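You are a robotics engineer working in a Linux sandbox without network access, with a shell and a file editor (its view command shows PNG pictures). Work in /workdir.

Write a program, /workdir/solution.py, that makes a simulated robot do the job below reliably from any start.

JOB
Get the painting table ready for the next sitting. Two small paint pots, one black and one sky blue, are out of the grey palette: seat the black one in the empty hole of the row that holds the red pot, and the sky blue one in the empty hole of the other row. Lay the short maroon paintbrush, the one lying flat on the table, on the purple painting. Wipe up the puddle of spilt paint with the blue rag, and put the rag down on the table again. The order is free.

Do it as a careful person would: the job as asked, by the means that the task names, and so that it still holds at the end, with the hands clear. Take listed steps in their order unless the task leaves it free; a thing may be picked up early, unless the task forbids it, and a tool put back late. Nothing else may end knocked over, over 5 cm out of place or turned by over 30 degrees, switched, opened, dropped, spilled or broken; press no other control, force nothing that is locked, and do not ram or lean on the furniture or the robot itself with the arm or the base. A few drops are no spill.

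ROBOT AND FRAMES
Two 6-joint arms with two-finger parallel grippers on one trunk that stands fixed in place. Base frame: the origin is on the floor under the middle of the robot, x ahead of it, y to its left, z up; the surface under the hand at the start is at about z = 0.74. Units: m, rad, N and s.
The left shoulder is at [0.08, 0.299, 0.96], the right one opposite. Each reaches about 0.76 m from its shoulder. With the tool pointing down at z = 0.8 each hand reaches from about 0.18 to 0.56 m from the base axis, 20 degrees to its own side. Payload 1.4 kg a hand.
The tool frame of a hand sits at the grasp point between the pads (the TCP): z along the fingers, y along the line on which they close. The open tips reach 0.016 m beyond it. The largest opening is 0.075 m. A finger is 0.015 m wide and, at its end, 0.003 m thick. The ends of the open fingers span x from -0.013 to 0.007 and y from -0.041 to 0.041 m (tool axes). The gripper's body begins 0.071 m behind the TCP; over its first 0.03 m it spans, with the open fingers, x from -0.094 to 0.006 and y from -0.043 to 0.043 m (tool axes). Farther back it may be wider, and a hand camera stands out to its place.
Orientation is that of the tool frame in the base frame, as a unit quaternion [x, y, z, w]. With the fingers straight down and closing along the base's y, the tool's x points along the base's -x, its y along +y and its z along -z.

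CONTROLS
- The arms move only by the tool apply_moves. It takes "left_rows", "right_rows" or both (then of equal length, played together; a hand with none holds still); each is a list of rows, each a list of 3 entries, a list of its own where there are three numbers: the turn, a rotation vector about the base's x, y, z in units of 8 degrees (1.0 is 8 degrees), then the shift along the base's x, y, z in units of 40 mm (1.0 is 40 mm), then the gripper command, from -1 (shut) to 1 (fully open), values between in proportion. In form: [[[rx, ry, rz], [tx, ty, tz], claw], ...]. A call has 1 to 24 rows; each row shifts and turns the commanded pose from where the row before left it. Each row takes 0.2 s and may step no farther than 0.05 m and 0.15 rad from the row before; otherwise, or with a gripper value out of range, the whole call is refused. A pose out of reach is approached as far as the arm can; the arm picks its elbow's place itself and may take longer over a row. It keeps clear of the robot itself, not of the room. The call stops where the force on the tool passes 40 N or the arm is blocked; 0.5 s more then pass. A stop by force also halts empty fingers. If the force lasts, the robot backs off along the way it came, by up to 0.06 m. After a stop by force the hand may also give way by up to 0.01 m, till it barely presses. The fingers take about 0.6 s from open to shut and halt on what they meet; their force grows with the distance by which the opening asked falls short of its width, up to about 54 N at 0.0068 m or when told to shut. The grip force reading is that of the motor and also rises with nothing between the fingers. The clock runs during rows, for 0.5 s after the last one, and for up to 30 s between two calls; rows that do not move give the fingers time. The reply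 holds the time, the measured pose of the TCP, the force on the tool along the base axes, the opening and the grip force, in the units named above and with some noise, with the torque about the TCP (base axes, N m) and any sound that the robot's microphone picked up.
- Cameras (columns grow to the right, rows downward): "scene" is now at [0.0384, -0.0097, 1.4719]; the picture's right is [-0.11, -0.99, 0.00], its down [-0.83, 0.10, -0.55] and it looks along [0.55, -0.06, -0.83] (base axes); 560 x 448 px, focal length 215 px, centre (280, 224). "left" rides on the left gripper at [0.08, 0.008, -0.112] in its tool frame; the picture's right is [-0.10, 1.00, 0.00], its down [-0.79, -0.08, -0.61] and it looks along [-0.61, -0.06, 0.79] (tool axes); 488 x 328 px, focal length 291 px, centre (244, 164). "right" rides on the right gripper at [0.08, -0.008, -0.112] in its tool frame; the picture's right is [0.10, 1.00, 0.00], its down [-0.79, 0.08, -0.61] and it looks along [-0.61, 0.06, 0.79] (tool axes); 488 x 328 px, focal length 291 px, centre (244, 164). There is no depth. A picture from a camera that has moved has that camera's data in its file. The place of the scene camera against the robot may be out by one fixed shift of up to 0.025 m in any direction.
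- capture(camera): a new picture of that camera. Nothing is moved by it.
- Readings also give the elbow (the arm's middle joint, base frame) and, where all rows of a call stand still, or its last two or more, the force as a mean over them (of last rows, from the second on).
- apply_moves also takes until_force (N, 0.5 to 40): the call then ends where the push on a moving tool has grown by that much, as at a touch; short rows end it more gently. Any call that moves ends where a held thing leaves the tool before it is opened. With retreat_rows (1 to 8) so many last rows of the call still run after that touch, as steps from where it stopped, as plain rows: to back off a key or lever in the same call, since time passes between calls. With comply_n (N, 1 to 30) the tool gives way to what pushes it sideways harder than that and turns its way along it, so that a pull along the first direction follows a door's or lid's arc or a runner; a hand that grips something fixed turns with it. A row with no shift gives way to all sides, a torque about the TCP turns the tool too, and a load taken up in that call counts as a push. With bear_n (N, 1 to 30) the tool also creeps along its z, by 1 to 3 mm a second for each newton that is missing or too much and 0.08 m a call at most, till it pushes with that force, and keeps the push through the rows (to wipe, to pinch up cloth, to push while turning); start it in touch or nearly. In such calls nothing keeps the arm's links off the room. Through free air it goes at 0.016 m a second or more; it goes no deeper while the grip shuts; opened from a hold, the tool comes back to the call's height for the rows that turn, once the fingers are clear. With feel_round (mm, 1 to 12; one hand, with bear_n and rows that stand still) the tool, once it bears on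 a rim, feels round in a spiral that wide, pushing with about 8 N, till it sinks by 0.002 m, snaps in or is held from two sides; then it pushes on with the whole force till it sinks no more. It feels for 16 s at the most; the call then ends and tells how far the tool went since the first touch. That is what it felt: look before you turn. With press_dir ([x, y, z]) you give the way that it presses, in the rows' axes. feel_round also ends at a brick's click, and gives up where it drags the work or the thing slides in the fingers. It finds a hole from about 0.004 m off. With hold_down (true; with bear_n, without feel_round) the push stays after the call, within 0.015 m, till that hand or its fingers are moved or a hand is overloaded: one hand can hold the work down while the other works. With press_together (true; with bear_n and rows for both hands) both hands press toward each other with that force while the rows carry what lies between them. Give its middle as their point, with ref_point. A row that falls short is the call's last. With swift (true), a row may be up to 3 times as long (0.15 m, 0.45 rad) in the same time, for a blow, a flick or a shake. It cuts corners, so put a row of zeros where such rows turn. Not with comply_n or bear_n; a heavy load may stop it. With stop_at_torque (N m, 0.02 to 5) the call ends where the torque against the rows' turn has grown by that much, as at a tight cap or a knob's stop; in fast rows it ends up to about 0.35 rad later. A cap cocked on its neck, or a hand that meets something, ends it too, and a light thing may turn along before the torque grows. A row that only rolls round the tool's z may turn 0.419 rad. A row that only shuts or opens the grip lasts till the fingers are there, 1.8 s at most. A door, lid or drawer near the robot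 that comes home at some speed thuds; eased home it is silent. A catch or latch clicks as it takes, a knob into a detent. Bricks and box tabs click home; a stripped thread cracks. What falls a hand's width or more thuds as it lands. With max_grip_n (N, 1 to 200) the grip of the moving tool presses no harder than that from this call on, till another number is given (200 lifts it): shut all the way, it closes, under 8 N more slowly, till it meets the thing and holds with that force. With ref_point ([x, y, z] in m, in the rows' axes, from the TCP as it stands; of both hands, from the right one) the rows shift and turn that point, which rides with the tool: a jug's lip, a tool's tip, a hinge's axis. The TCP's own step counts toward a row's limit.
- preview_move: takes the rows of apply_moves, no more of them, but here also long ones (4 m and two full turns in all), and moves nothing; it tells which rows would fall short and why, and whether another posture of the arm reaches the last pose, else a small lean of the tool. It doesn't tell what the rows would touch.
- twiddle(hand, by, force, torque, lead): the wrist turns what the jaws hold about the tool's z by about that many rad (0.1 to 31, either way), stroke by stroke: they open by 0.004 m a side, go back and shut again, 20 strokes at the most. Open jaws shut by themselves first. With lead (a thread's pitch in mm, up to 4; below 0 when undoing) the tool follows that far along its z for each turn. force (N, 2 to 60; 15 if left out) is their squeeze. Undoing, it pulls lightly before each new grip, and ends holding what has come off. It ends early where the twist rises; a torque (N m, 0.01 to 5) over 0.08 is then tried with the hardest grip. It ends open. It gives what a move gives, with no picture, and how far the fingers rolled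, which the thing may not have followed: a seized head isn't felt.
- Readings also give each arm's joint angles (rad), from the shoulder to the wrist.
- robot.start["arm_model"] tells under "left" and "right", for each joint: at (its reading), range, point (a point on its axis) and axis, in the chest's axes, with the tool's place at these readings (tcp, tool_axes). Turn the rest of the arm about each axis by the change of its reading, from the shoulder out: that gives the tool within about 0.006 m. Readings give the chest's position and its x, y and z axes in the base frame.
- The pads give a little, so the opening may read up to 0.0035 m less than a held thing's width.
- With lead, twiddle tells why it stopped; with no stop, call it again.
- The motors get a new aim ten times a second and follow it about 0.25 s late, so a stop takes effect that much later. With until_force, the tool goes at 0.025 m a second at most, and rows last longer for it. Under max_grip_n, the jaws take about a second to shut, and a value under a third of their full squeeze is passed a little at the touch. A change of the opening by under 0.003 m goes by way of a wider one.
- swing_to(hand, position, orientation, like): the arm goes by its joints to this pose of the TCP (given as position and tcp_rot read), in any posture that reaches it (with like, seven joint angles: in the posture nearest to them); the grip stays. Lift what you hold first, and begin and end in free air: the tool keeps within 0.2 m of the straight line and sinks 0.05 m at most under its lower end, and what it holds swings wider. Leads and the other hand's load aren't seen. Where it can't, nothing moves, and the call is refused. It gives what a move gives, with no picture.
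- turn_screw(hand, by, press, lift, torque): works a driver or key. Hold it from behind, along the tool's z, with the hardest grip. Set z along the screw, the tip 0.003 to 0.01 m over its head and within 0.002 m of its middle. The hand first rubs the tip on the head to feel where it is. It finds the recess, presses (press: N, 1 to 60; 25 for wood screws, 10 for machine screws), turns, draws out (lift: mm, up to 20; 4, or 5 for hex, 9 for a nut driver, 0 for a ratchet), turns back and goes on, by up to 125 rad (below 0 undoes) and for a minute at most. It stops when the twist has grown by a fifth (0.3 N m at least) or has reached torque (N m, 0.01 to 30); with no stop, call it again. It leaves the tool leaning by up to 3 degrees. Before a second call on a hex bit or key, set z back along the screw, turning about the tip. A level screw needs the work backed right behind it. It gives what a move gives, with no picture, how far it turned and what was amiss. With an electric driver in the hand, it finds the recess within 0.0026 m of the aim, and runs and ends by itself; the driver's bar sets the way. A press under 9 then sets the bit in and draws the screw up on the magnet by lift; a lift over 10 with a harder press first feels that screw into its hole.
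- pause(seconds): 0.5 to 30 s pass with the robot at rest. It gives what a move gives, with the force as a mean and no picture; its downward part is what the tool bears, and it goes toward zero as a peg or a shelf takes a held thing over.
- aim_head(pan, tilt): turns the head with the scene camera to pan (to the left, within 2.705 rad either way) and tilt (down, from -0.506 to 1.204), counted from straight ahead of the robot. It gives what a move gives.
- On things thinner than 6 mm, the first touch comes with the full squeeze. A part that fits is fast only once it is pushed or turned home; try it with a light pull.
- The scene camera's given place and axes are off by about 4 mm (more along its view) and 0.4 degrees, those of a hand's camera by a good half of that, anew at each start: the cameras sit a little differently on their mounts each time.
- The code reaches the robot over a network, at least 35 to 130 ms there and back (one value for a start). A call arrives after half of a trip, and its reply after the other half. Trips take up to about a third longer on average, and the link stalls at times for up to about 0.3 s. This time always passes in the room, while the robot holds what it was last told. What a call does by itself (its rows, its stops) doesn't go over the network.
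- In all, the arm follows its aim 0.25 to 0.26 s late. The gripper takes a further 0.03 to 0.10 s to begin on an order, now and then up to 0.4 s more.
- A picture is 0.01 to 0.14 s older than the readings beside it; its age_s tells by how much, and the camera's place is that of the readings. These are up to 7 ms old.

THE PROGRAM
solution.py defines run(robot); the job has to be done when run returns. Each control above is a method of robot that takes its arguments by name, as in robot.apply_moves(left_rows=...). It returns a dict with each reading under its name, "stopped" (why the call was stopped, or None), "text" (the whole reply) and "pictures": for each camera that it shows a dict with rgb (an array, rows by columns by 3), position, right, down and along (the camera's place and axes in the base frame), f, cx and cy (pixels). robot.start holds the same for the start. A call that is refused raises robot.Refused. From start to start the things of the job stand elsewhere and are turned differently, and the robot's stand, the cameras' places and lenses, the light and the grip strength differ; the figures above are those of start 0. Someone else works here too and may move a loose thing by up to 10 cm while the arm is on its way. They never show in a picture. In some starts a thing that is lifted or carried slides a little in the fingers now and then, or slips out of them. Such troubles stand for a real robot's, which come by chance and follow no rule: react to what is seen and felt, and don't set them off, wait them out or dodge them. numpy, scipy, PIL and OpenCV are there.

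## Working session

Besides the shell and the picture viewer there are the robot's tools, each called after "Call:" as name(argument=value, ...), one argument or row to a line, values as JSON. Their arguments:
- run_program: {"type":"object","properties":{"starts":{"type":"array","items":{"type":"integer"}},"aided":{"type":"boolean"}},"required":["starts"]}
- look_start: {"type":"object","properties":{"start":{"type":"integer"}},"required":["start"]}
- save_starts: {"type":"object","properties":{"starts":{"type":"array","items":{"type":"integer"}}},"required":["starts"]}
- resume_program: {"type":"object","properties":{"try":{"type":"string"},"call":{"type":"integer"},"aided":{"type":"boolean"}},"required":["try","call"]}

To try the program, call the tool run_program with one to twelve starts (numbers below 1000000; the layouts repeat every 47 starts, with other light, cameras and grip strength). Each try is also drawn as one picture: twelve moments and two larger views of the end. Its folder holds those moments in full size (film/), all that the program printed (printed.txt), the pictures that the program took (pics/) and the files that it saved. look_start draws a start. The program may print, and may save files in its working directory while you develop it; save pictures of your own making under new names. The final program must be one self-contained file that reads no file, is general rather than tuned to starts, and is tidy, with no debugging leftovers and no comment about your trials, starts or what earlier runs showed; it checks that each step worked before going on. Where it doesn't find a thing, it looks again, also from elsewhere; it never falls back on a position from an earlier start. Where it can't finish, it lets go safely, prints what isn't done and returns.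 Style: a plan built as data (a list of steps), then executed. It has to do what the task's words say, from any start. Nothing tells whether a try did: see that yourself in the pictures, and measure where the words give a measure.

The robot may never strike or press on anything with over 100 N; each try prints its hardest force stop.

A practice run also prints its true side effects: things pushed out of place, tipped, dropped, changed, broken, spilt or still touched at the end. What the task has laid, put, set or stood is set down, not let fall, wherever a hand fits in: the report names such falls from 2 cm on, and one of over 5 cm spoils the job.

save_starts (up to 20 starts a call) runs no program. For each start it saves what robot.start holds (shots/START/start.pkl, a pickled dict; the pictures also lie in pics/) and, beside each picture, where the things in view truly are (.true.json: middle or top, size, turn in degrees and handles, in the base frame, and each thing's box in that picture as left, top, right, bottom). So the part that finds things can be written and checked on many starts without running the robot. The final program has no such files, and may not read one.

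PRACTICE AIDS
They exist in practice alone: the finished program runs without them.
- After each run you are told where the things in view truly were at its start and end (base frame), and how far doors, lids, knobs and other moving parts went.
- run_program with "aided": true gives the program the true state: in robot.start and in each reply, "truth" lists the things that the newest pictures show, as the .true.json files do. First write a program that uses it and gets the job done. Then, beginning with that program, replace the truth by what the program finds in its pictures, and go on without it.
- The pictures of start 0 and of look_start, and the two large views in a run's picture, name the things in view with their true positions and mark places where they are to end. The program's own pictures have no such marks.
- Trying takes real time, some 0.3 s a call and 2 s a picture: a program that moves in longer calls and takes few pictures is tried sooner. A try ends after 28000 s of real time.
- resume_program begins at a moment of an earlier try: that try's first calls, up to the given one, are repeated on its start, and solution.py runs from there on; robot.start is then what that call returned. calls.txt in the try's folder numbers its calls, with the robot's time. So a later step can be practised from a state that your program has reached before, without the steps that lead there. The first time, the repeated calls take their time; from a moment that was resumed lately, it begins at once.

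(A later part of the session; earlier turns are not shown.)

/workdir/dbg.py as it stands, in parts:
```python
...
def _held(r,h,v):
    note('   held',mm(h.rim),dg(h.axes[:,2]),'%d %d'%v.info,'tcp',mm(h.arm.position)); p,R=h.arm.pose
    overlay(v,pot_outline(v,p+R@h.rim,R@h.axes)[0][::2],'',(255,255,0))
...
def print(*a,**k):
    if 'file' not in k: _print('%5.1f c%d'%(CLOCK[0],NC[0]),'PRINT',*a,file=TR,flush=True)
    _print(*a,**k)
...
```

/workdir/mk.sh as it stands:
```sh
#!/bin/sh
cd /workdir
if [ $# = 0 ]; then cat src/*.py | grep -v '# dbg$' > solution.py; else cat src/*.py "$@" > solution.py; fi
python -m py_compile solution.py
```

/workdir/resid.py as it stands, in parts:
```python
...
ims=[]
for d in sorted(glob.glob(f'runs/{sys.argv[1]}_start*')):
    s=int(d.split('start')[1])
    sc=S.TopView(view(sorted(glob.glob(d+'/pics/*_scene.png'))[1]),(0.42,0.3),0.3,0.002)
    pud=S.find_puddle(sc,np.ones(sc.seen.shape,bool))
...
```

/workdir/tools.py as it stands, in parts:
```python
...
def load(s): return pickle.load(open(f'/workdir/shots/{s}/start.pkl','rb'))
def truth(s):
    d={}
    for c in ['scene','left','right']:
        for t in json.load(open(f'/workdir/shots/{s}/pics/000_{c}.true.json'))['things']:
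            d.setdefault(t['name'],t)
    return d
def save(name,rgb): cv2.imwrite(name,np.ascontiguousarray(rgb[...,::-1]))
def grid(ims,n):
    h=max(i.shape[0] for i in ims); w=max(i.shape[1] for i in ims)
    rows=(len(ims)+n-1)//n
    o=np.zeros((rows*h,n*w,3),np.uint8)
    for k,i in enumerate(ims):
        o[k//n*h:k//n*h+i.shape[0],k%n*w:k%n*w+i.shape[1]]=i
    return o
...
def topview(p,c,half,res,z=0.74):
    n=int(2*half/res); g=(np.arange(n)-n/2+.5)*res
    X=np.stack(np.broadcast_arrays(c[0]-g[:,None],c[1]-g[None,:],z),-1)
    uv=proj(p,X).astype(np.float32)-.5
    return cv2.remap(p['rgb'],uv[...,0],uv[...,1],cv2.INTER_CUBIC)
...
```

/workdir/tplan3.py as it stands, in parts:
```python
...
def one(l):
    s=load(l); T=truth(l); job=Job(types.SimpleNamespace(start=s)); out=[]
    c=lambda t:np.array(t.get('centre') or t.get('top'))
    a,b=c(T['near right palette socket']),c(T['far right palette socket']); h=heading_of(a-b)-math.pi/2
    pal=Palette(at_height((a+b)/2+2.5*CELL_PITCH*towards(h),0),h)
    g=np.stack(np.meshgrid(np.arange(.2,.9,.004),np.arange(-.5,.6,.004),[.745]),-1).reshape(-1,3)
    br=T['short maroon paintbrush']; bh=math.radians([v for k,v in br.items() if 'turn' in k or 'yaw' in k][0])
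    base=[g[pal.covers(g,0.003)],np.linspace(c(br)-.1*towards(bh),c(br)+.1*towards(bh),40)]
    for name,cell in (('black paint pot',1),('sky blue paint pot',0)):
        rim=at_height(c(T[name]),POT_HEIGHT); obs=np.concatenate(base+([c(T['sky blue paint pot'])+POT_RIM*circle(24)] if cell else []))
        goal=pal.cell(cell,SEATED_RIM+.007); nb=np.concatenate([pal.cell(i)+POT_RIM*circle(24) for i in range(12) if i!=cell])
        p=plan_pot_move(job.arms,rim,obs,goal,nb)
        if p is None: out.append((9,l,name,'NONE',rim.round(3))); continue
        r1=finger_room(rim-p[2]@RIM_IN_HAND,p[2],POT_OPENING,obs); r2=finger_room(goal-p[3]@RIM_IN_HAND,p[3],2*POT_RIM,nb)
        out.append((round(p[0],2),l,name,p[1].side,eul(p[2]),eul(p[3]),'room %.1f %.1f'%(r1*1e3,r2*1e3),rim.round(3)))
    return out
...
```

```bash
cd /workdir; cat > ends.py <<'E'
import glob,json,sys,numpy as np,cv2
from tools import *
def pic(f):
    p=json.load(open(f[:-4]+'.json')); p['rgb']=cv2.imread(f)[...,::-1].copy(); return p
ims=[]
for d in sorted(glob.glob(f'runs/{sys.argv[1]}_start*')):
    s=int(d.split('start')[1]); T=truth(s%47); c=np.array(T['far right palette socket']['top'])
    h=0 if c[1]>0.15 else -np.pi/4; R=np.array([[np.cos(h),-np.sin(h),0],[np.sin(h),np.cos(h),0],[0,0,1]])
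    p=pic(sorted(glob.glob(d+'/pics/*_scene.png'))[-1])
    for k in ('right','down','along'): p[k]=R.T@np.array(p[k])
    p['position']=R.T@(np.array(p['position'])-c*[1,1,0])
    im=topview(p,(0.02,-0.11),0.47,0.0013)[110:-110].copy(); cv2.putText(im,str(s),(3,18),0,.7,(0,255,0),2); ims.append(im)
for k in range((len(ims)+5)//6): save(f'ends_{k}.png',grid(ims[6*k:6*k+6],2))
E
python3 ends.py 030; python3 resid.py 030; ./mk.sh dbg.py; python3 -c "print([47*k+l for l in (6,29,1) for k in (401,402,403,404)])"
```

```text
14103 puddle 10452 drops 0 smears 0 fine 54
14106 puddle 9940 drops 0 smears 0 fine 188
14109 puddle 9924 drops 0 smears 43 fine 339
14111 puddle 7952 drops 0 smears 152 fine 456
14114 puddle 9988 drops 0 smears 0 fine 52
14119 puddle 10040 drops 0 smears 116 fine 265
14124 puddle 10224 drops 0 smears 17 fine 142
14130 puddle 10492 drops 0 smears 27 fine 50
14135 puddle 10060 drops 0 smears 32 fine 310
14140 puddle 10192 drops 0 smears 17 fine 35
14141 puddle 10384 drops 0 smears 98 fine 195
14143 puddle 10704 drops 0 smears 24 fine 57
[18853, 18900, 18947, 18994, 18876, 18923, 18970, 19017, 18848, 18895, 18942, 18989]
```

View /workdir/ends_0.png

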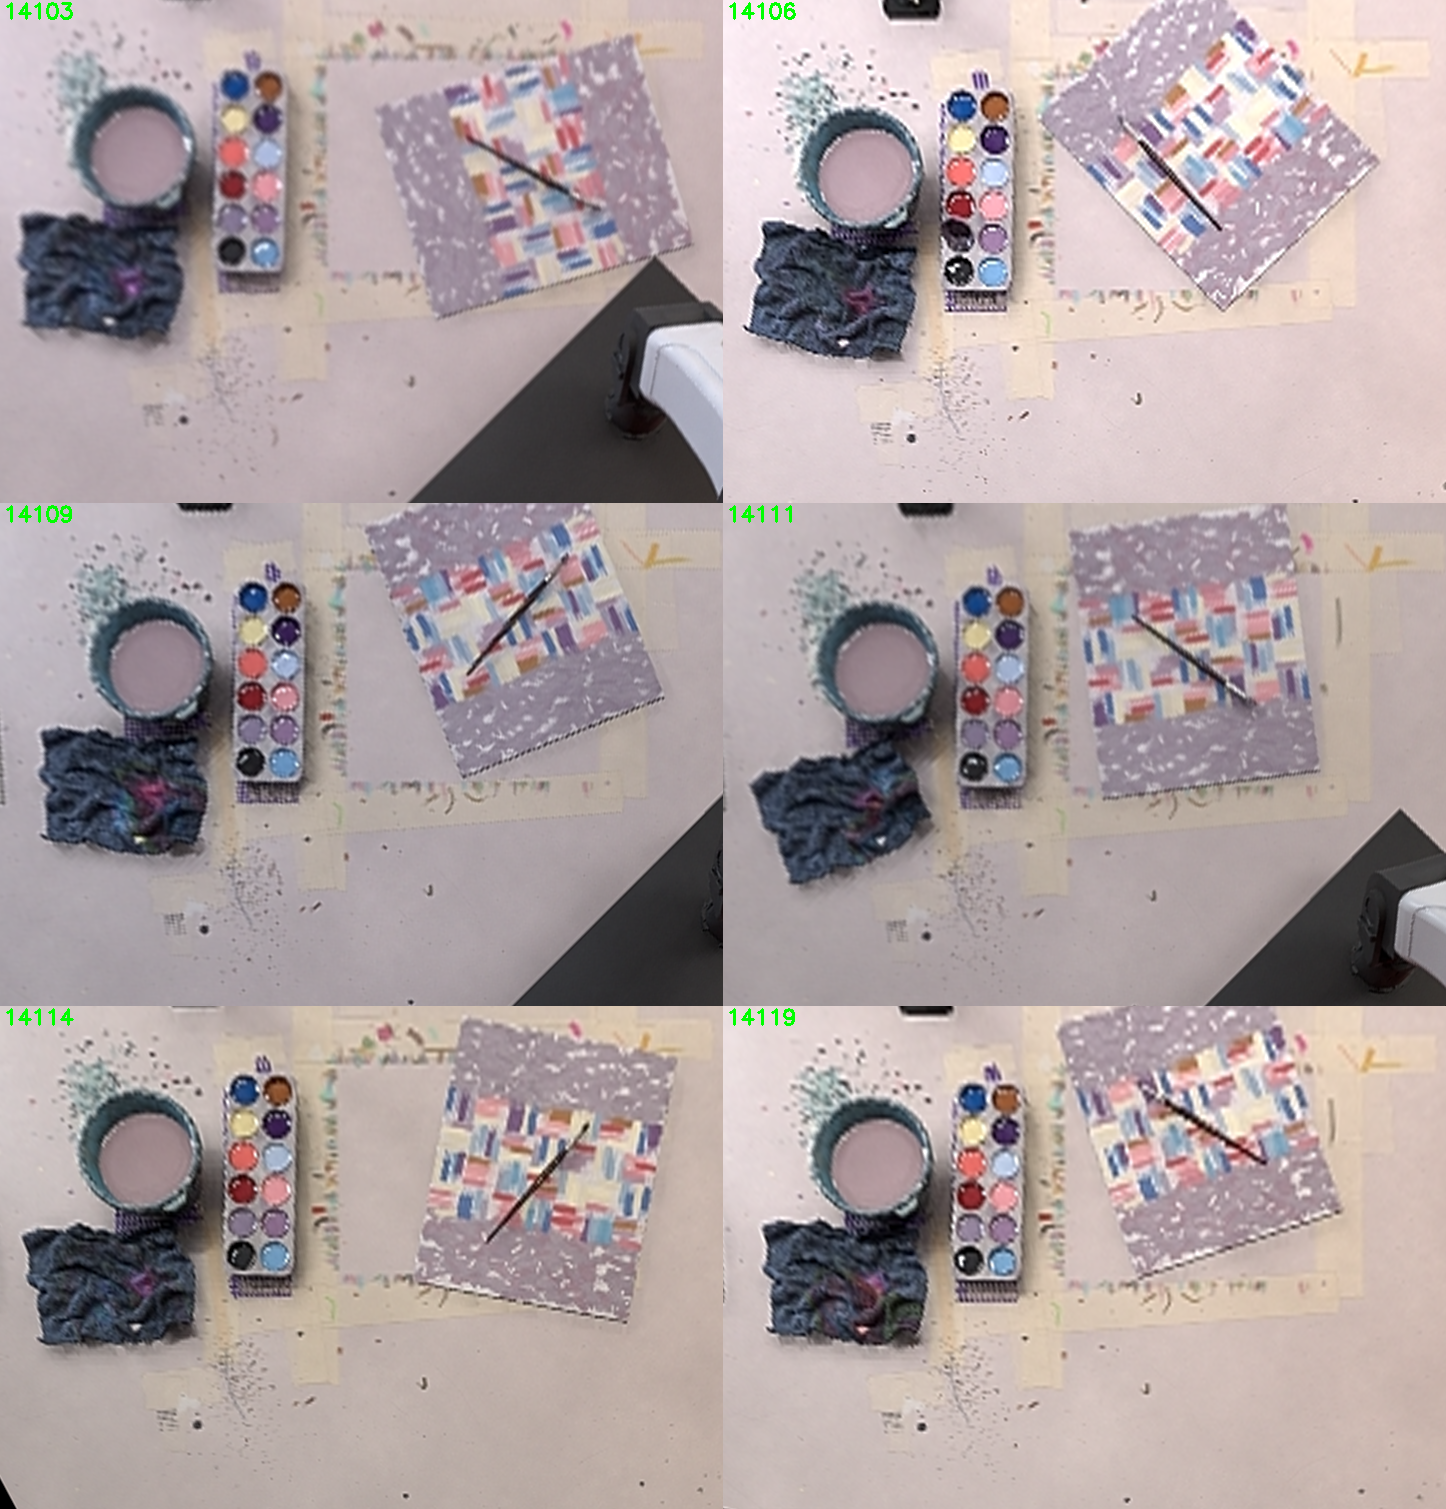

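View /workdir/ends_1.png

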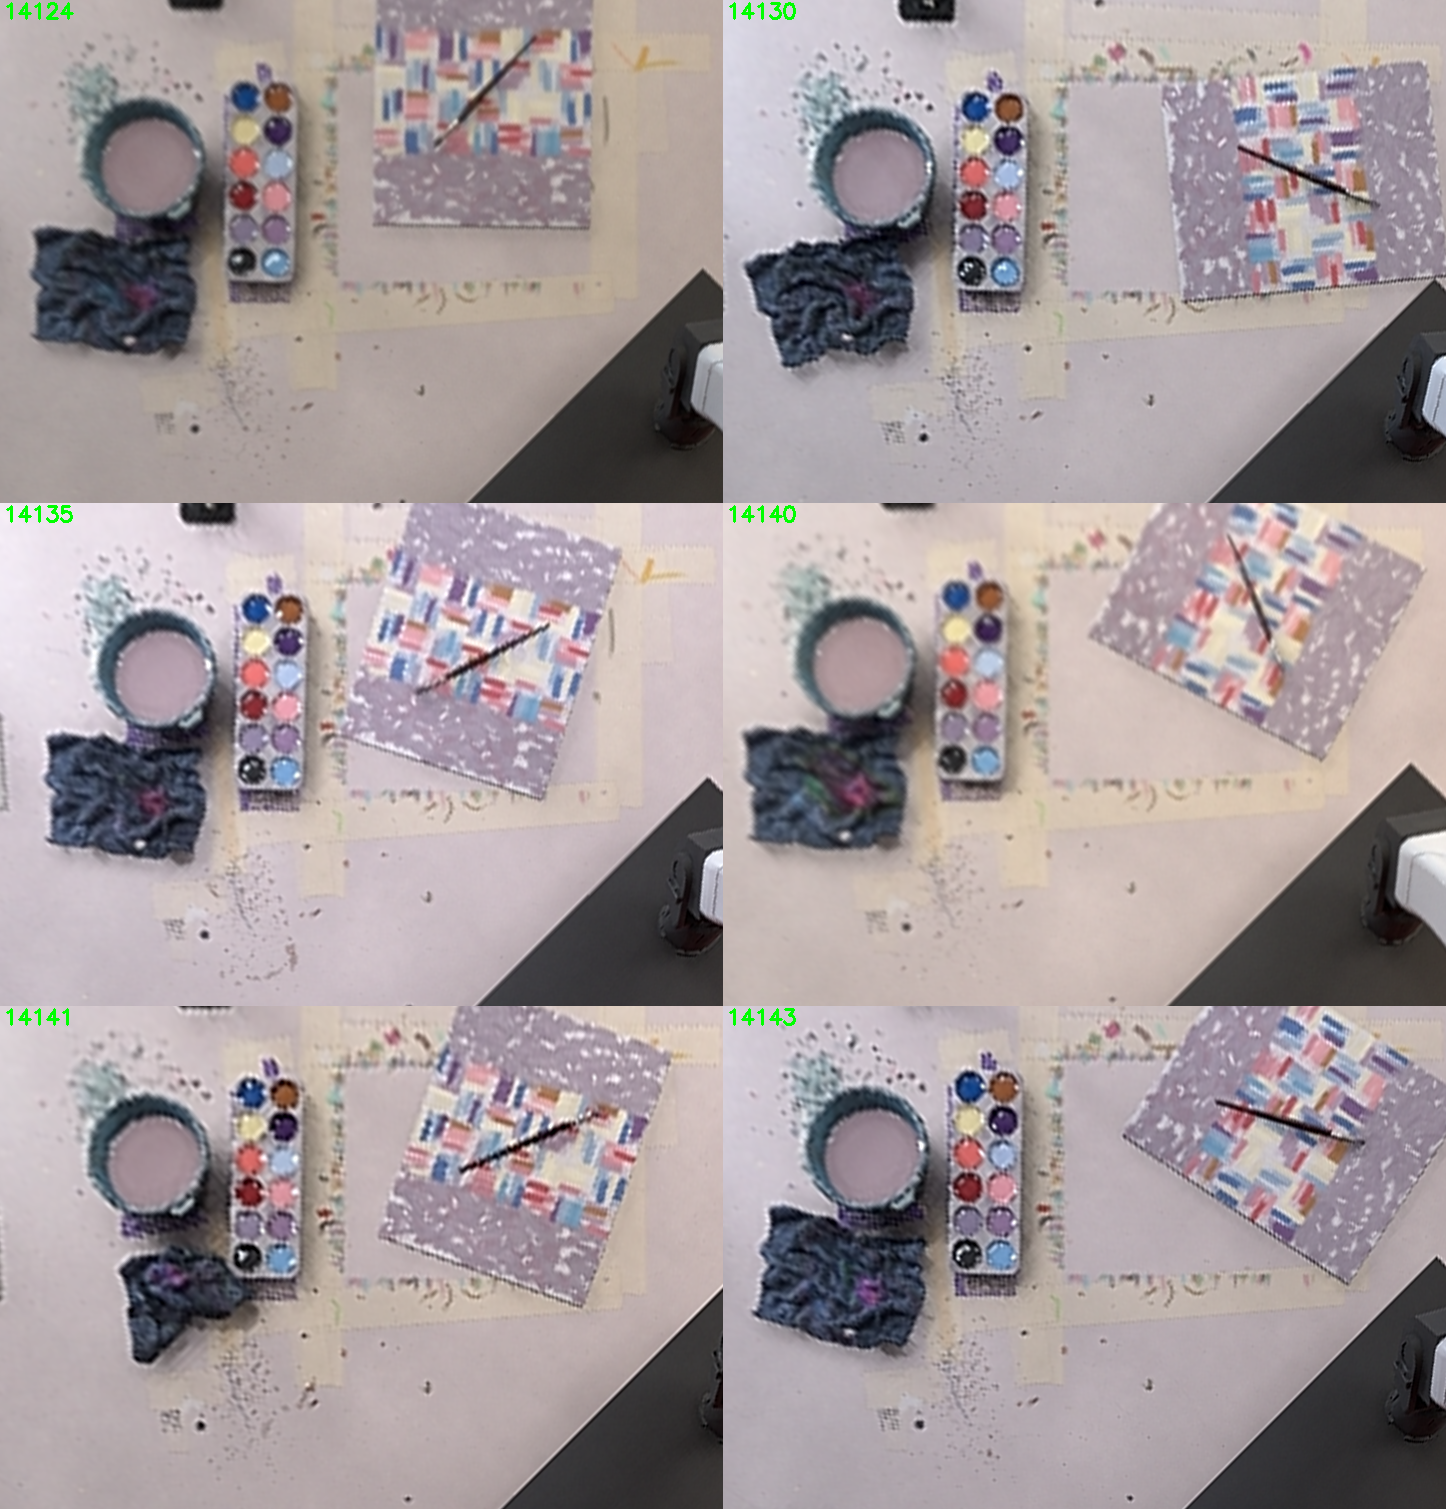

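```bash
cd /workdir; ls runs/030_start14141/pics | grep png | tail -12 | tr '\n' ' '; python3 - <<'E'
import glob,cv2
from tools import *
ims=[]
for d in ('runs/030_start14141',):
    fs=sorted(glob.glob(d+'/pics/*.png'))[-10:]
    for f in fs:
        im=cv2.imread(f)[...,::-1]
        im=cv2.resize(im[60:224,130:374],None,fx=2,fy=2,interpolation=cv2.INTER_CUBIC) if 'scene' in f else im[::-1,::-1].copy()
        cv2.putText(im,f.split('/')[-1],(4,322),0,.5,(0,255,0),1); ims.append(im)
save('a.png',grid(ims[1:],3))
E
```

```text
114_right.png 117_right.png 143_scene.png 198_left.png 200_left.png 204_scene.png 255_left.png 257_left.png 261_scene.png 305_left.png 307_left.png 311_scene.png 
```

View /workdir/a.png

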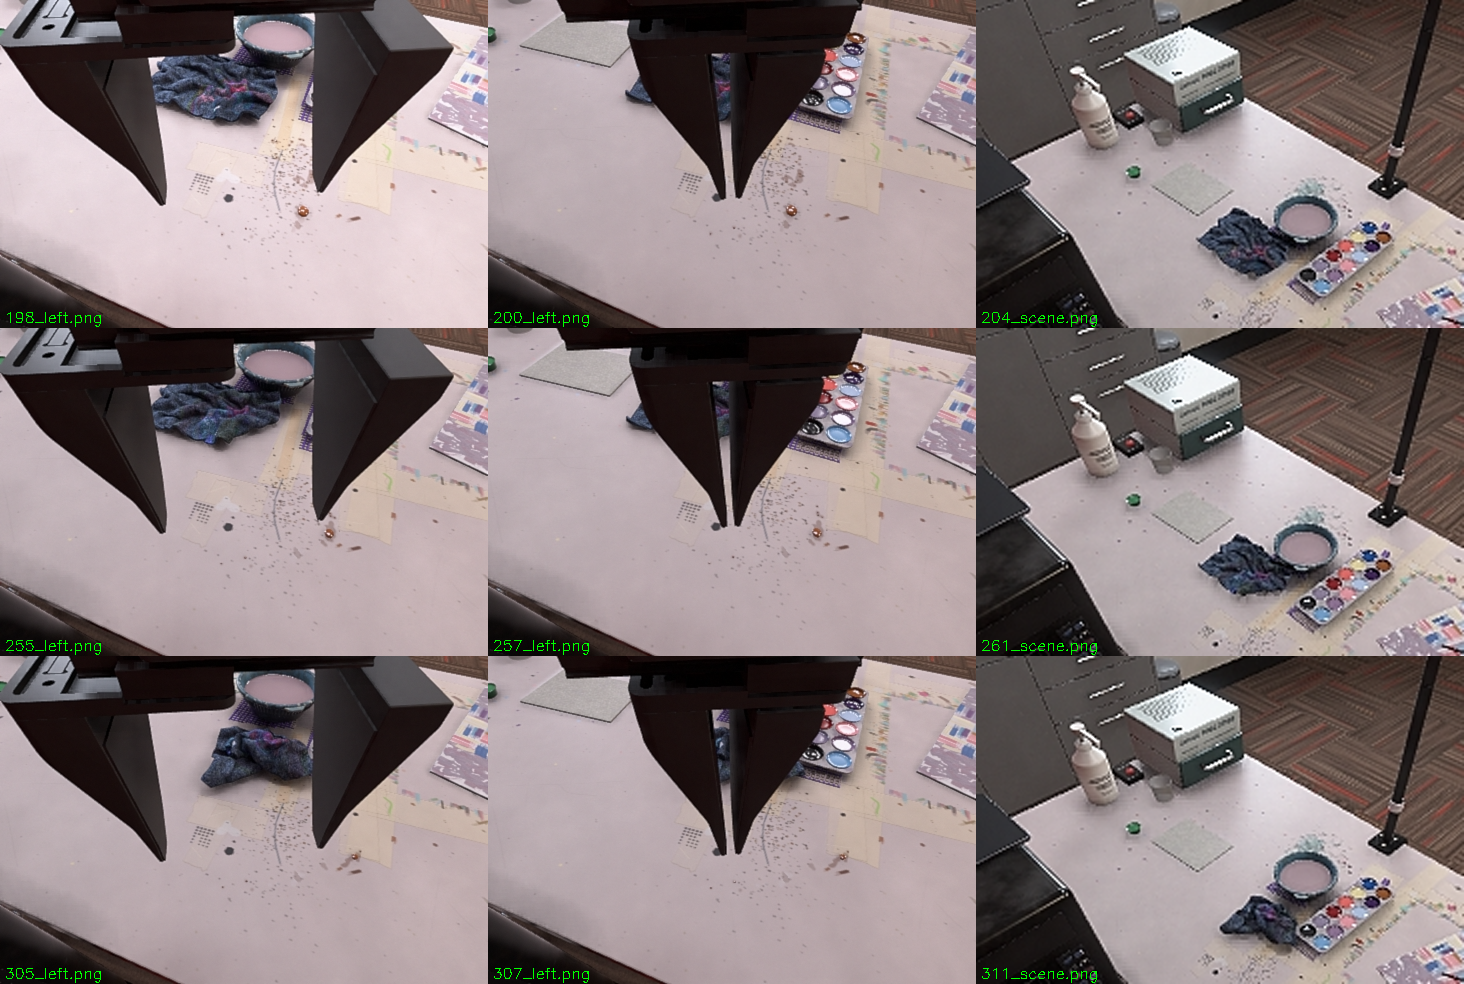

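Call:
run_program(
  starts=[14106,18853,18900,18947,18876,18923,18970,19017,18848,18895,18942,18989],
)

```text
start 14106: the program ran to its end; ended at 296 s after 197 calls; force stops 0; side effects: none; picture: runs/032_start14106/film.png
truly, at the start (base frame, m): black paint pot middle [0.225, 0.228, 0.748], turned -41.0 degrees; near right palette socket top [0.491, 0.311, 0.743], turned 180.0 degrees; sky blue paint pot middle [0.392, 0.23, 0.748], turned 143.0 degrees; far right palette socket top [0.49, 0.269, 0.743], turned 180.0 degrees; short maroon paintbrush middle [0.251, -0.003, 0.744], turned -174.0 degrees; painted canvas panel middle [0.671, -0.007, 0.742], turned -46.0 degrees; paint rag middle [0.467, 0.479, 0.749]; painting table top [0.519, 0.265, 0.74], turned 180.0 degrees; mauve paint pot middle [0.532, 0.268, 0.751], turned 5.0 degrees; grey paint pot middle [0.533, 0.31, 0.751], turned -32.0 degrees; pink paint pot middle [0.574, 0.267, 0.751], turned -32.0 degrees; red paint pot middle [0.575, 0.309, 0.751], turned -69.0 degrees; paint palette middle [0.596, 0.288, 0.748], turned 179.0 degrees; rinse bowl middle [0.591, 0.413, 0.766], turned -145.0 degrees; ice blue paint pot middle [0.616, 0.266, 0.751], turned 116.0 degrees; coral paint pot middle [0.617, 0.308, 0.751], turned 5.0 degrees
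truly, at the end (base frame, m): black paint pot middle [0.491, 0.311, 0.751], turned -64.0 degrees; near right palette socket top [0.491, 0.311, 0.743], turned 180.0 degrees; sky blue paint pot middle [0.49, 0.269, 0.751], turned 112.0 degrees; far right palette socket top [0.49, 0.269, 0.743], turned 180.0 degrees; short maroon paintbrush middle [0.657, 0.0, 0.748], turned -106.0 degrees; painted canvas panel middle [0.671, -0.007, 0.742], turned -46.0 degrees; paint rag middle [0.469, 0.477, 0.749]; painting table top [0.519, 0.265, 0.74], turned 180.0 degrees
The painting table is ready.

start 18853: the program ran to its end; ended at 281 s after 166 calls; force stops 0; side effects: none; picture: runs/032_start18853/film.png
truly, at the start (base frame, m): black paint pot middle [0.225, 0.228, 0.748], turned -41.0 degrees; near right palette socket top [0.491, 0.311, 0.743], turned 180.0 degrees; sky blue paint pot middle [0.392, 0.23, 0.748], turned 143.0 degrees; far right palette socket top [0.49, 0.269, 0.743], turned 180.0 degrees; short maroon paintbrush middle [0.251, -0.003, 0.744], turned -174.0 degrees; painted canvas panel middle [0.671, -0.007, 0.742], turned -46.0 degrees; paint rag middle [0.467, 0.479, 0.749]; painting table top [0.519, 0.265, 0.74], turned 180.0 degrees; grey paint pot middle [0.533, 0.31, 0.751], turned -32.0 degrees; rinse bowl middle [0.591, 0.413, 0.766], turned -145.0 degrees; mauve paint pot middle [0.532, 0.268, 0.751], turned 5.0 degrees; red paint pot middle [0.575, 0.309, 0.751], turned -69.0 degrees; pink paint pot middle [0.574, 0.267, 0.751], turned -32.0 degrees; paint palette middle [0.596, 0.288, 0.748], turned 179.0 degrees; coral paint pot middle [0.617, 0.308, 0.751], turned 5.0 degrees; ice blue paint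 pot middle [0.616, 0.266, 0.751], turned 116.0 degrees
truly, at the end (base frame, m): black paint pot middle [0.491, 0.311, 0.751], turned 71.0 degrees; near right palette socket top [0.491, 0.311, 0.743], turned 180.0 degrees; sky blue paint pot middle [0.49, 0.269, 0.751], turned 112.0 degrees; far right palette socket top [0.49, 0.269, 0.743], turned 180.0 degrees; short maroon paintbrush middle [0.651, -0.009, 0.748], turned -109.0 degrees; painted canvas panel middle [0.67, -0.007, 0.742], turned -46.0 degrees; paint rag middle [0.469, 0.474, 0.748]; painting table top [0.519, 0.265, 0.74], turned 180.0 degrees
The painting table is ready.

start 18900: the program ran to its end; ended at 305 s after 182 calls; force stops 0; side effects: none; picture: runs/032_start18900/film.png
truly, at the start (base frame, m): black paint pot middle [0.225, 0.228, 0.748], turned -41.0 degrees; near right palette socket top [0.491, 0.311, 0.743], turned 180.0 degrees; sky blue paint pot middle [0.392, 0.23, 0.748], turned 143.0 degrees; far right palette socket top [0.49, 0.269, 0.743], turned 180.0 degrees; short maroon paintbrush middle [0.251, -0.003, 0.744], turned -174.0 degrees; painted canvas panel middle [0.671, -0.007, 0.742], turned -46.0 degrees; paint rag middle [0.467, 0.479, 0.749]; painting table top [0.519, 0.265, 0.74], turned 180.0 degrees; grey paint pot middle [0.533, 0.31, 0.751], turned -32.0 degrees; mauve paint pot middle [0.532, 0.268, 0.751], turned 5.0 degrees; red paint pot middle [0.575, 0.309, 0.751], turned -69.0 degrees; pink paint pot middle [0.574, 0.267, 0.751], turned -32.0 degrees; paint palette middle [0.596, 0.288, 0.748], turned 179.0 degrees; rinse bowl middle [0.591, 0.413, 0.766], turned -145.0 degrees; coral paint pot middle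 [0.617, 0.308, 0.751], turned 5.0 degrees; ice blue paint pot middle [0.616, 0.266, 0.751], turned 116.0 degrees
truly, at the end (base frame, m): black paint pot middle [0.491, 0.311, 0.751], turned -29.0 degrees; near right palette socket top [0.491, 0.311, 0.743], turned 180.0 degrees; sky blue paint pot middle [0.49, 0.269, 0.751], turned 113.0 degrees; far right palette socket top [0.49, 0.269, 0.743], turned 180.0 degrees; short maroon paintbrush middle [0.624, 0.042, 0.748], turned 44.0 degrees; painted canvas panel middle [0.669, -0.005, 0.742], turned -46.0 degrees; paint rag middle [0.47, 0.475, 0.749]; painting table top [0.519, 0.265, 0.74], turned 180.0 degrees
The painting table is ready.

start 18947: the program ran to its end; ended at 282 s after 184 calls; force stops 0; side effects: none; picture: runs/032_start18947/film.png
truly, at the start (base frame, m): black paint pot middle [0.225, 0.228, 0.748], turned -41.0 degrees; near right palette socket top [0.491, 0.311, 0.743], turned 180.0 degrees; sky blue paint pot middle [0.392, 0.23, 0.748], turned 143.0 degrees; far right palette socket top [0.49, 0.269, 0.743], turned 180.0 degrees; short maroon paintbrush middle [0.251, -0.003, 0.744], turned -174.0 degrees; painted canvas panel middle [0.671, -0.007, 0.742], turned -46.0 degrees; paint rag middle [0.467, 0.479, 0.749]; painting table top [0.519, 0.265, 0.74], turned 180.0 degrees; grey paint pot middle [0.533, 0.31, 0.751], turned -32.0 degrees; mauve paint pot middle [0.532, 0.268, 0.751], turned 5.0 degrees; red paint pot middle [0.575, 0.309, 0.751], turned -69.0 degrees; pink paint pot middle [0.574, 0.267, 0.751], turned -32.0 degrees; paint palette middle [0.596, 0.288, 0.748], turned 179.0 degrees; rinse bowl middle [0.591, 0.413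, 0.766], turned -145.0 degrees; coral paint pot middle [0.617, 0.308, 0.751], turned 5.0 degrees; ice blue paint pot middle [0.616, 0.266, 0.751], turned 116.0 degrees
truly, at the end (base frame, m): black paint pot middle [0.491, 0.31, 0.751], turned -21.0 degrees; near right palette socket top [0.491, 0.311, 0.743], turned -180.0 degrees; sky blue paint pot middle [0.49, 0.269, 0.751], turned 111.0 degrees; far right palette socket top [0.49, 0.269, 0.743], turned -180.0 degrees; short maroon paintbrush middle [0.655, -0.004, 0.748], turned -106.0 degrees; painted canvas panel middle [0.67, -0.007, 0.742], turned -46.0 degrees; paint rag middle [0.47, 0.477, 0.749]; painting table top [0.519, 0.265, 0.74], turned 180.0 degrees
The painting table is ready.

start 18876: the program ran to its end; ended at 364 s after 248 calls; force stops 0; side effects: none; picture: runs/032_start18876/film.png
truly, at the start (base frame, m): black paint pot middle [0.429, 0.301, 0.748], turned 94.0 degrees; near right palette socket top [0.491, 0.361, 0.743], turned 180.0 degrees; sky blue paint pot middle [0.217, 0.329, 0.748], turned 114.0 degrees; far right palette socket top [0.49, 0.319, 0.743], turned 180.0 degrees; short maroon paintbrush middle [0.337, -0.061, 0.744], turned -159.0 degrees; painted canvas panel middle [0.636, -0.014, 0.742], turned 11.0 degrees; paint rag middle [0.467, 0.529, 0.749]; painting table top [0.519, 0.315, 0.74], turned 180.0 degrees; grey paint pot middle [0.533, 0.36, 0.751], turned -32.0 degrees; mauve paint pot middle [0.532, 0.318, 0.751], turned 5.0 degrees; red paint pot middle [0.575, 0.359, 0.751], turned -69.0 degrees; pink paint pot middle [0.574, 0.317, 0.751], turned -32.0 degrees; paint palette middle [0.596, 0.338, 0.748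], turned 179.0 degrees; rinse bowl middle [0.591, 0.463, 0.766], turned -145.0 degrees; coral paint pot middle [0.617, 0.358, 0.751], turned 5.0 degrees; ice blue paint pot middle [0.616, 0.316, 0.751], turned 116.0 degrees
truly, at the end (base frame, m): black paint pot middle [0.491, 0.361, 0.751], turned 132.0 degrees; near right palette socket top [0.491, 0.361, 0.743], turned 180.0 degrees; sky blue paint pot middle [0.49, 0.319, 0.751], turned 7.0 degrees; far right palette socket top [0.49, 0.319, 0.743], turned 180.0 degrees; short maroon paintbrush middle [0.603, -0.032, 0.748], turned 99.0 degrees; painted canvas panel middle [0.635, -0.014, 0.742], turned 11.0 degrees; paint rag middle [0.469, 0.525, 0.749]; painting table top [0.519, 0.315, 0.74], turned 180.0 degrees
The painting table is ready.

start 18923: the program ran to its end; ended at 337 s after 228 calls; force stops 0; side effects: none; picture: runs/032_start18923/film.png
truly, at the start (base frame, m): black paint pot middle [0.429, 0.301, 0.748], turned 94.0 degrees; near right palette socket top [0.491, 0.361, 0.743], turned -180.0 degrees; sky blue paint pot middle [0.217, 0.329, 0.748], turned 114.0 degrees; far right palette socket top [0.49, 0.319, 0.743], turned -180.0 degrees; short maroon paintbrush middle [0.337, -0.061, 0.744], turned -159.0 degrees; painted canvas panel middle [0.636, -0.014, 0.742], turned 11.0 degrees; paint rag middle [0.467, 0.53, 0.749]; painting table top [0.519, 0.315, 0.74], turned -180.0 degrees; grey paint pot middle [0.533, 0.36, 0.751], turned -32.0 degrees; mauve paint pot middle [0.532, 0.318, 0.751], turned 5.0 degrees; red paint pot middle [0.575, 0.359, 0.751], turned -69.0 degrees; pink paint pot middle [0.574, 0.317, 0.751], turned -32.0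 degrees; paint palette middle [0.596, 0.338, 0.748], turned 179.0 degrees; rinse bowl middle [0.591, 0.463, 0.766], turned -145.0 degrees
truly, at the end (base frame, m): black paint pot middle [0.491, 0.361, 0.751], turned 138.0 degrees; near right palette socket top [0.491, 0.361, 0.743], turned -180.0 degrees; sky blue paint pot middle [0.49, 0.319, 0.751], turned 88.0 degrees; far right palette socket top [0.49, 0.319, 0.743], turned -180.0 degrees; short maroon paintbrush middle [0.604, -0.042, 0.748], turned -53.0 degrees; painted canvas panel middle [0.635, -0.015, 0.742], turned 12.0 degrees; paint rag middle [0.468, 0.528, 0.749]; painting table top [0.519, 0.315, 0.74], turned -180.0 degrees
The painting table is ready.

start 18970: the program ran to its end; ended at 336 s after 248 calls; force stops 0; side effects: none; picture: runs/032_start18970/film.png
truly, at the start (base frame, m): black paint pot middle [0.429, 0.301, 0.748], turned 94.0 degrees; near right palette socket top [0.491, 0.361, 0.743], turned 180.0 degrees; sky blue paint pot middle [0.217, 0.329, 0.748], turned 114.0 degrees; far right palette socket top [0.49, 0.319, 0.743], turned 180.0 degrees; short maroon paintbrush middle [0.337, -0.061, 0.744], turned -159.0 degrees; painted canvas panel middle [0.636, -0.014, 0.742], turned 11.0 degrees; paint rag middle [0.467, 0.529, 0.749]; painting table top [0.519, 0.315, 0.74], turned 180.0 degrees; mauve paint pot middle [0.532, 0.318, 0.751], turned 5.0 degrees; grey paint pot middle [0.533, 0.36, 0.751], turned -32.0 degrees; pink paint pot middle [0.574, 0.317, 0.751], turned -32.0 degrees; red paint pot middle [0.575, 0.359, 0.751], turned -69.0 degrees; paint palette middle [0.596, 0.338, 0.748], turned 179.0 degrees; rinse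 bowl middle [0.591, 0.463, 0.766], turned -145.0 degrees; ice blue paint pot middle [0.616, 0.316, 0.751], turned 116.0 degrees; coral paint pot middle [0.617, 0.358, 0.751], turned 5.0 degrees
truly, at the end (base frame, m): black paint pot middle [0.491, 0.361, 0.751], turned 137.0 degrees; near right palette socket top [0.491, 0.361, 0.743], turned 180.0 degrees; sky blue paint pot middle [0.49, 0.319, 0.751], turned 6.0 degrees; far right palette socket top [0.49, 0.319, 0.743], turned 180.0 degrees; short maroon paintbrush middle [0.606, -0.03, 0.748], turned 99.0 degrees; painted canvas panel middle [0.635, -0.015, 0.742], turned 11.0 degrees; paint rag middle [0.47, 0.525, 0.749]; painting table top [0.519, 0.315, 0.74], turned 180.0 degrees
The painting table is ready.

start 19017: the program ran to its end; ended at 331 s after 243 calls; force stops 0; side effects: none; picture: runs/032_start19017/film.png
truly, at the start (base frame, m): black paint pot middle [0.429, 0.301, 0.748], turned 94.0 degrees; near right palette socket top [0.491, 0.361, 0.743], turned 180.0 degrees; sky blue paint pot middle [0.217, 0.329, 0.748], turned 114.0 degrees; far right palette socket top [0.49, 0.319, 0.743], turned 180.0 degrees; short maroon paintbrush middle [0.337, -0.061, 0.744], turned -159.0 degrees; painted canvas panel middle [0.636, -0.014, 0.742], turned 11.0 degrees; paint rag middle [0.467, 0.529, 0.749]; painting table top [0.519, 0.315, 0.74], turned 180.0 degrees; grey paint pot middle [0.533, 0.36, 0.751], turned -32.0 degrees; mauve paint pot middle [0.532, 0.318, 0.751], turned 5.0 degrees; rinse bowl middle [0.591, 0.463, 0.766], turned -145.0 degrees; red paint pot middle [0.575, 0.359, 0.751], turned -69.0 degrees; pink paint pot middle [0.574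, 0.317, 0.751], turned -32.0 degrees; paint palette middle [0.596, 0.338, 0.748], turned 179.0 degrees; coral paint pot middle [0.617, 0.358, 0.751], turned 5.0 degrees; ice blue paint pot middle [0.616, 0.316, 0.751], turned 116.0 degrees
truly, at the end (base frame, m): black paint pot middle [0.491, 0.361, 0.751], turned 138.0 degrees; near right palette socket top [0.491, 0.361, 0.743], turned 180.0 degrees; sky blue paint pot middle [0.49, 0.319, 0.751], turned 91.0 degrees; far right palette socket top [0.49, 0.319, 0.743], turned 180.0 degrees; short maroon paintbrush middle [0.602, -0.027, 0.748], turned 100.0 degrees; painted canvas panel middle [0.636, -0.014, 0.742], turned 11.0 degrees; paint rag middle [0.469, 0.528, 0.749]; painting table top [0.519, 0.315, 0.74], turned 180.0 degrees
The painting table is ready.

start 18848: the program ran to its end; ended at 349 s after 201 calls; force stops 0; side effects: none; picture: runs/032_start18848/film.png
truly, at the start (base frame, m): black paint pot middle [0.203, 0.373, 0.748], turned 90.0 degrees; near right palette socket top [0.491, 0.361, 0.743], turned 180.0 degrees; sky blue paint pot middle [0.304, 0.203, 0.748], turned -87.0 degrees; far right palette socket top [0.49, 0.319, 0.743], turned 180.0 degrees; short maroon paintbrush middle [0.251, 0.019, 0.744], turned -149.0 degrees; painted canvas panel middle [0.707, 0.033, 0.742], turned 133.0 degrees; paint rag middle [0.467, 0.529, 0.749]; painting table top [0.519, 0.315, 0.74], turned 180.0 degrees; grey paint pot middle [0.533, 0.36, 0.751], turned -32.0 degrees; mauve paint pot middle [0.532, 0.318, 0.751], turned 5.0 degrees; red paint pot middle [0.575, 0.359, 0.751], turned -69.0 degrees; pink paint pot middle [0.574, 0.317, 0.751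], turned -32.0 degrees; paint palette middle [0.596, 0.338, 0.748], turned 179.0 degrees; rinse bowl middle [0.591, 0.463, 0.766], turned -145.0 degrees; coral paint pot middle [0.617, 0.358, 0.751], turned 5.0 degrees; ice blue paint pot middle [0.616, 0.316, 0.751], turned 116.0 degrees
truly, at the end (base frame, m): black paint pot middle [0.491, 0.361, 0.751], turned 40.0 degrees; near right palette socket top [0.491, 0.361, 0.743], turned 180.0 degrees; sky blue paint pot middle [0.49, 0.319, 0.751], turned -26.0 degrees; far right palette socket top [0.49, 0.319, 0.743], turned 180.0 degrees; short maroon paintbrush middle [0.695, 0.053, 0.748], turned 43.0 degrees; painted canvas panel middle [0.707, 0.033, 0.742], turned 133.0 degrees; paint rag middle [0.467, 0.532, 0.748]; painting table top [0.519, 0.315, 0.74], turned 180.0 degrees
The painting table is ready.

start 18895: the program ran to its end; ended at 339 s after 200 calls; force stops 0; side effects: none; picture: runs/032_start18895/film.png
truly, at the start (base frame, m): black paint pot middle [0.203, 0.373, 0.748], turned 90.0 degrees; near right palette socket top [0.491, 0.361, 0.743], turned 180.0 degrees; sky blue paint pot middle [0.304, 0.203, 0.748], turned -87.0 degrees; far right palette socket top [0.49, 0.319, 0.743], turned 180.0 degrees; short maroon paintbrush middle [0.251, 0.019, 0.744], turned -149.0 degrees; painted canvas panel middle [0.707, 0.033, 0.742], turned 133.0 degrees; paint rag middle [0.467, 0.529, 0.749]; painting table top [0.519, 0.315, 0.74], turned 180.0 degrees; mauve paint pot middle [0.532, 0.318, 0.751], turned 5.0 degrees; grey paint pot middle [0.533, 0.36, 0.751], turned -32.0 degrees; pink paint pot middle [0.574, 0.317, 0.751], turned -32.0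 degrees; red paint pot middle [0.575, 0.359, 0.751], turned -69.0 degrees; paint palette middle [0.596, 0.338, 0.748], turned 179.0 degrees; rinse bowl middle [0.591, 0.463, 0.766], turned -145.0 degrees; ice blue paint pot middle [0.616, 0.316, 0.751], turned 116.0 degrees; coral paint pot middle [0.617, 0.358, 0.751], turned 5.0 degrees
truly, at the end (base frame, m): black paint pot middle [0.491, 0.361, 0.751], turned 59.0 degrees; near right palette socket top [0.491, 0.361, 0.743], turned 180.0 degrees; sky blue paint pot middle [0.49, 0.319, 0.751], turned -25.0 degrees; far right palette socket top [0.49, 0.319, 0.743], turned 180.0 degrees; short maroon paintbrush middle [0.673, 0.007, 0.748], turned -94.0 degrees; painted canvas panel middle [0.706, 0.033, 0.742], turned 133.0 degrees; paint rag middle [0.471, 0.526, 0.748]; painting table top [0.519, 0.315, 0.74], turned 180.0 degrees
The painting table is ready.

start 18942: the program ran to its end; ended at 366 s after 200 calls; force stops 0; side effects: none; picture: runs/032_start18942/film.png
truly, at the start (base frame, m): black paint pot middle [0.203, 0.373, 0.748], turned 90.0 degrees; near right palette socket top [0.491, 0.361, 0.743], turned 180.0 degrees; sky blue paint pot middle [0.304, 0.203, 0.748], turned -87.0 degrees; far right palette socket top [0.49, 0.319, 0.743], turned 180.0 degrees; short maroon paintbrush middle [0.251, 0.019, 0.744], turned -149.0 degrees; painted canvas panel middle [0.707, 0.033, 0.742], turned 133.0 degrees; paint rag middle [0.467, 0.529, 0.749]; painting table top [0.519, 0.315, 0.74], turned 180.0 degrees; grey paint pot middle [0.533, 0.36, 0.751], turned -32.0 degrees; mauve paint pot middle [0.532, 0.318, 0.751], turned 5.0 degrees; red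 paint pot middle [0.575, 0.359, 0.751], turned -69.0 degrees; pink paint pot middle [0.574, 0.317, 0.751], turned -32.0 degrees; paint palette middle [0.596, 0.338, 0.748], turned 179.0 degrees; rinse bowl middle [0.591, 0.463, 0.766], turned -145.0 degrees; coral paint pot middle [0.617, 0.358, 0.751], turned 5.0 degrees; ice blue paint pot middle [0.616, 0.316, 0.751], turned 116.0 degrees
truly, at the end (base frame, m): black paint pot middle [0.491, 0.361, 0.751], turned 43.0 degrees; near right palette socket top [0.491, 0.361, 0.743], turned 180.0 degrees; sky blue paint pot middle [0.49, 0.319, 0.751], turned -23.0 degrees; far right palette socket top [0.49, 0.319, 0.743], turned 180.0 degrees; short maroon paintbrush middle [0.695, 0.058, 0.748], turned 43.0 degrees; painted canvas panel middle [0.706, 0.033, 0.742], turned 133.0 degrees; paint rag middle [0.468, 0.528, 0.749]; painting table top [0.519, 0.315, 0.74], turned 180.0 degrees
The painting table is ready.

start 18989: the program ran to its end; ended at 353 s after 201 calls; force stops 0; side effects: none; picture: runs/032_start18989/film.png
truly, at the start (base frame, m): black paint pot middle [0.203, 0.373, 0.748], turned 90.0 degrees; near right palette socket top [0.491, 0.361, 0.743], turned 180.0 degrees; sky blue paint pot middle [0.304, 0.203, 0.748], turned -87.0 degrees; far right palette socket top [0.49, 0.319, 0.743], turned 180.0 degrees; short maroon paintbrush middle [0.251, 0.019, 0.744], turned -149.0 degrees; painted canvas panel middle [0.707, 0.033, 0.742], turned 133.0 degrees; paint rag middle [0.467, 0.529, 0.749]; painting table top [0.519, 0.315, 0.74], turned 180.0 degrees; mauve paint pot middle [0.532, 0.318, 0.751], turned 5.0 degrees; grey paint pot middle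 [0.533, 0.36, 0.751], turned -32.0 degrees; pink paint pot middle [0.574, 0.317, 0.751], turned -32.0 degrees; red paint pot middle [0.575, 0.359, 0.751], turned -69.0 degrees; paint palette middle [0.596, 0.338, 0.748], turned 179.0 degrees; ice blue paint pot middle [0.616, 0.316, 0.751], turned 116.0 degrees; coral paint pot middle [0.617, 0.358, 0.751], turned 5.0 degrees; rinse bowl middle [0.591, 0.463, 0.766], turned -145.0 degrees
truly, at the end (base frame, m): black paint pot middle [0.491, 0.361, 0.751], turned 47.0 degrees; near right palette socket top [0.491, 0.361, 0.743], turned 180.0 degrees; sky blue paint pot middle [0.49, 0.319, 0.751], turned -111.0 degrees; far right palette socket top [0.49, 0.319, 0.743], turned 180.0 degrees; short maroon paintbrush middle [0.691, 0.047, 0.748], turned 44.0 degrees; painted canvas panel middle [0.706, 0.033, 0.742], turned 133.0 degrees; paint rag middle [0.469, 0.527, 0.749]; painting table top [0.519, 0.315, 0.74], turned 180.0 degrees
The painting table is ready.
```

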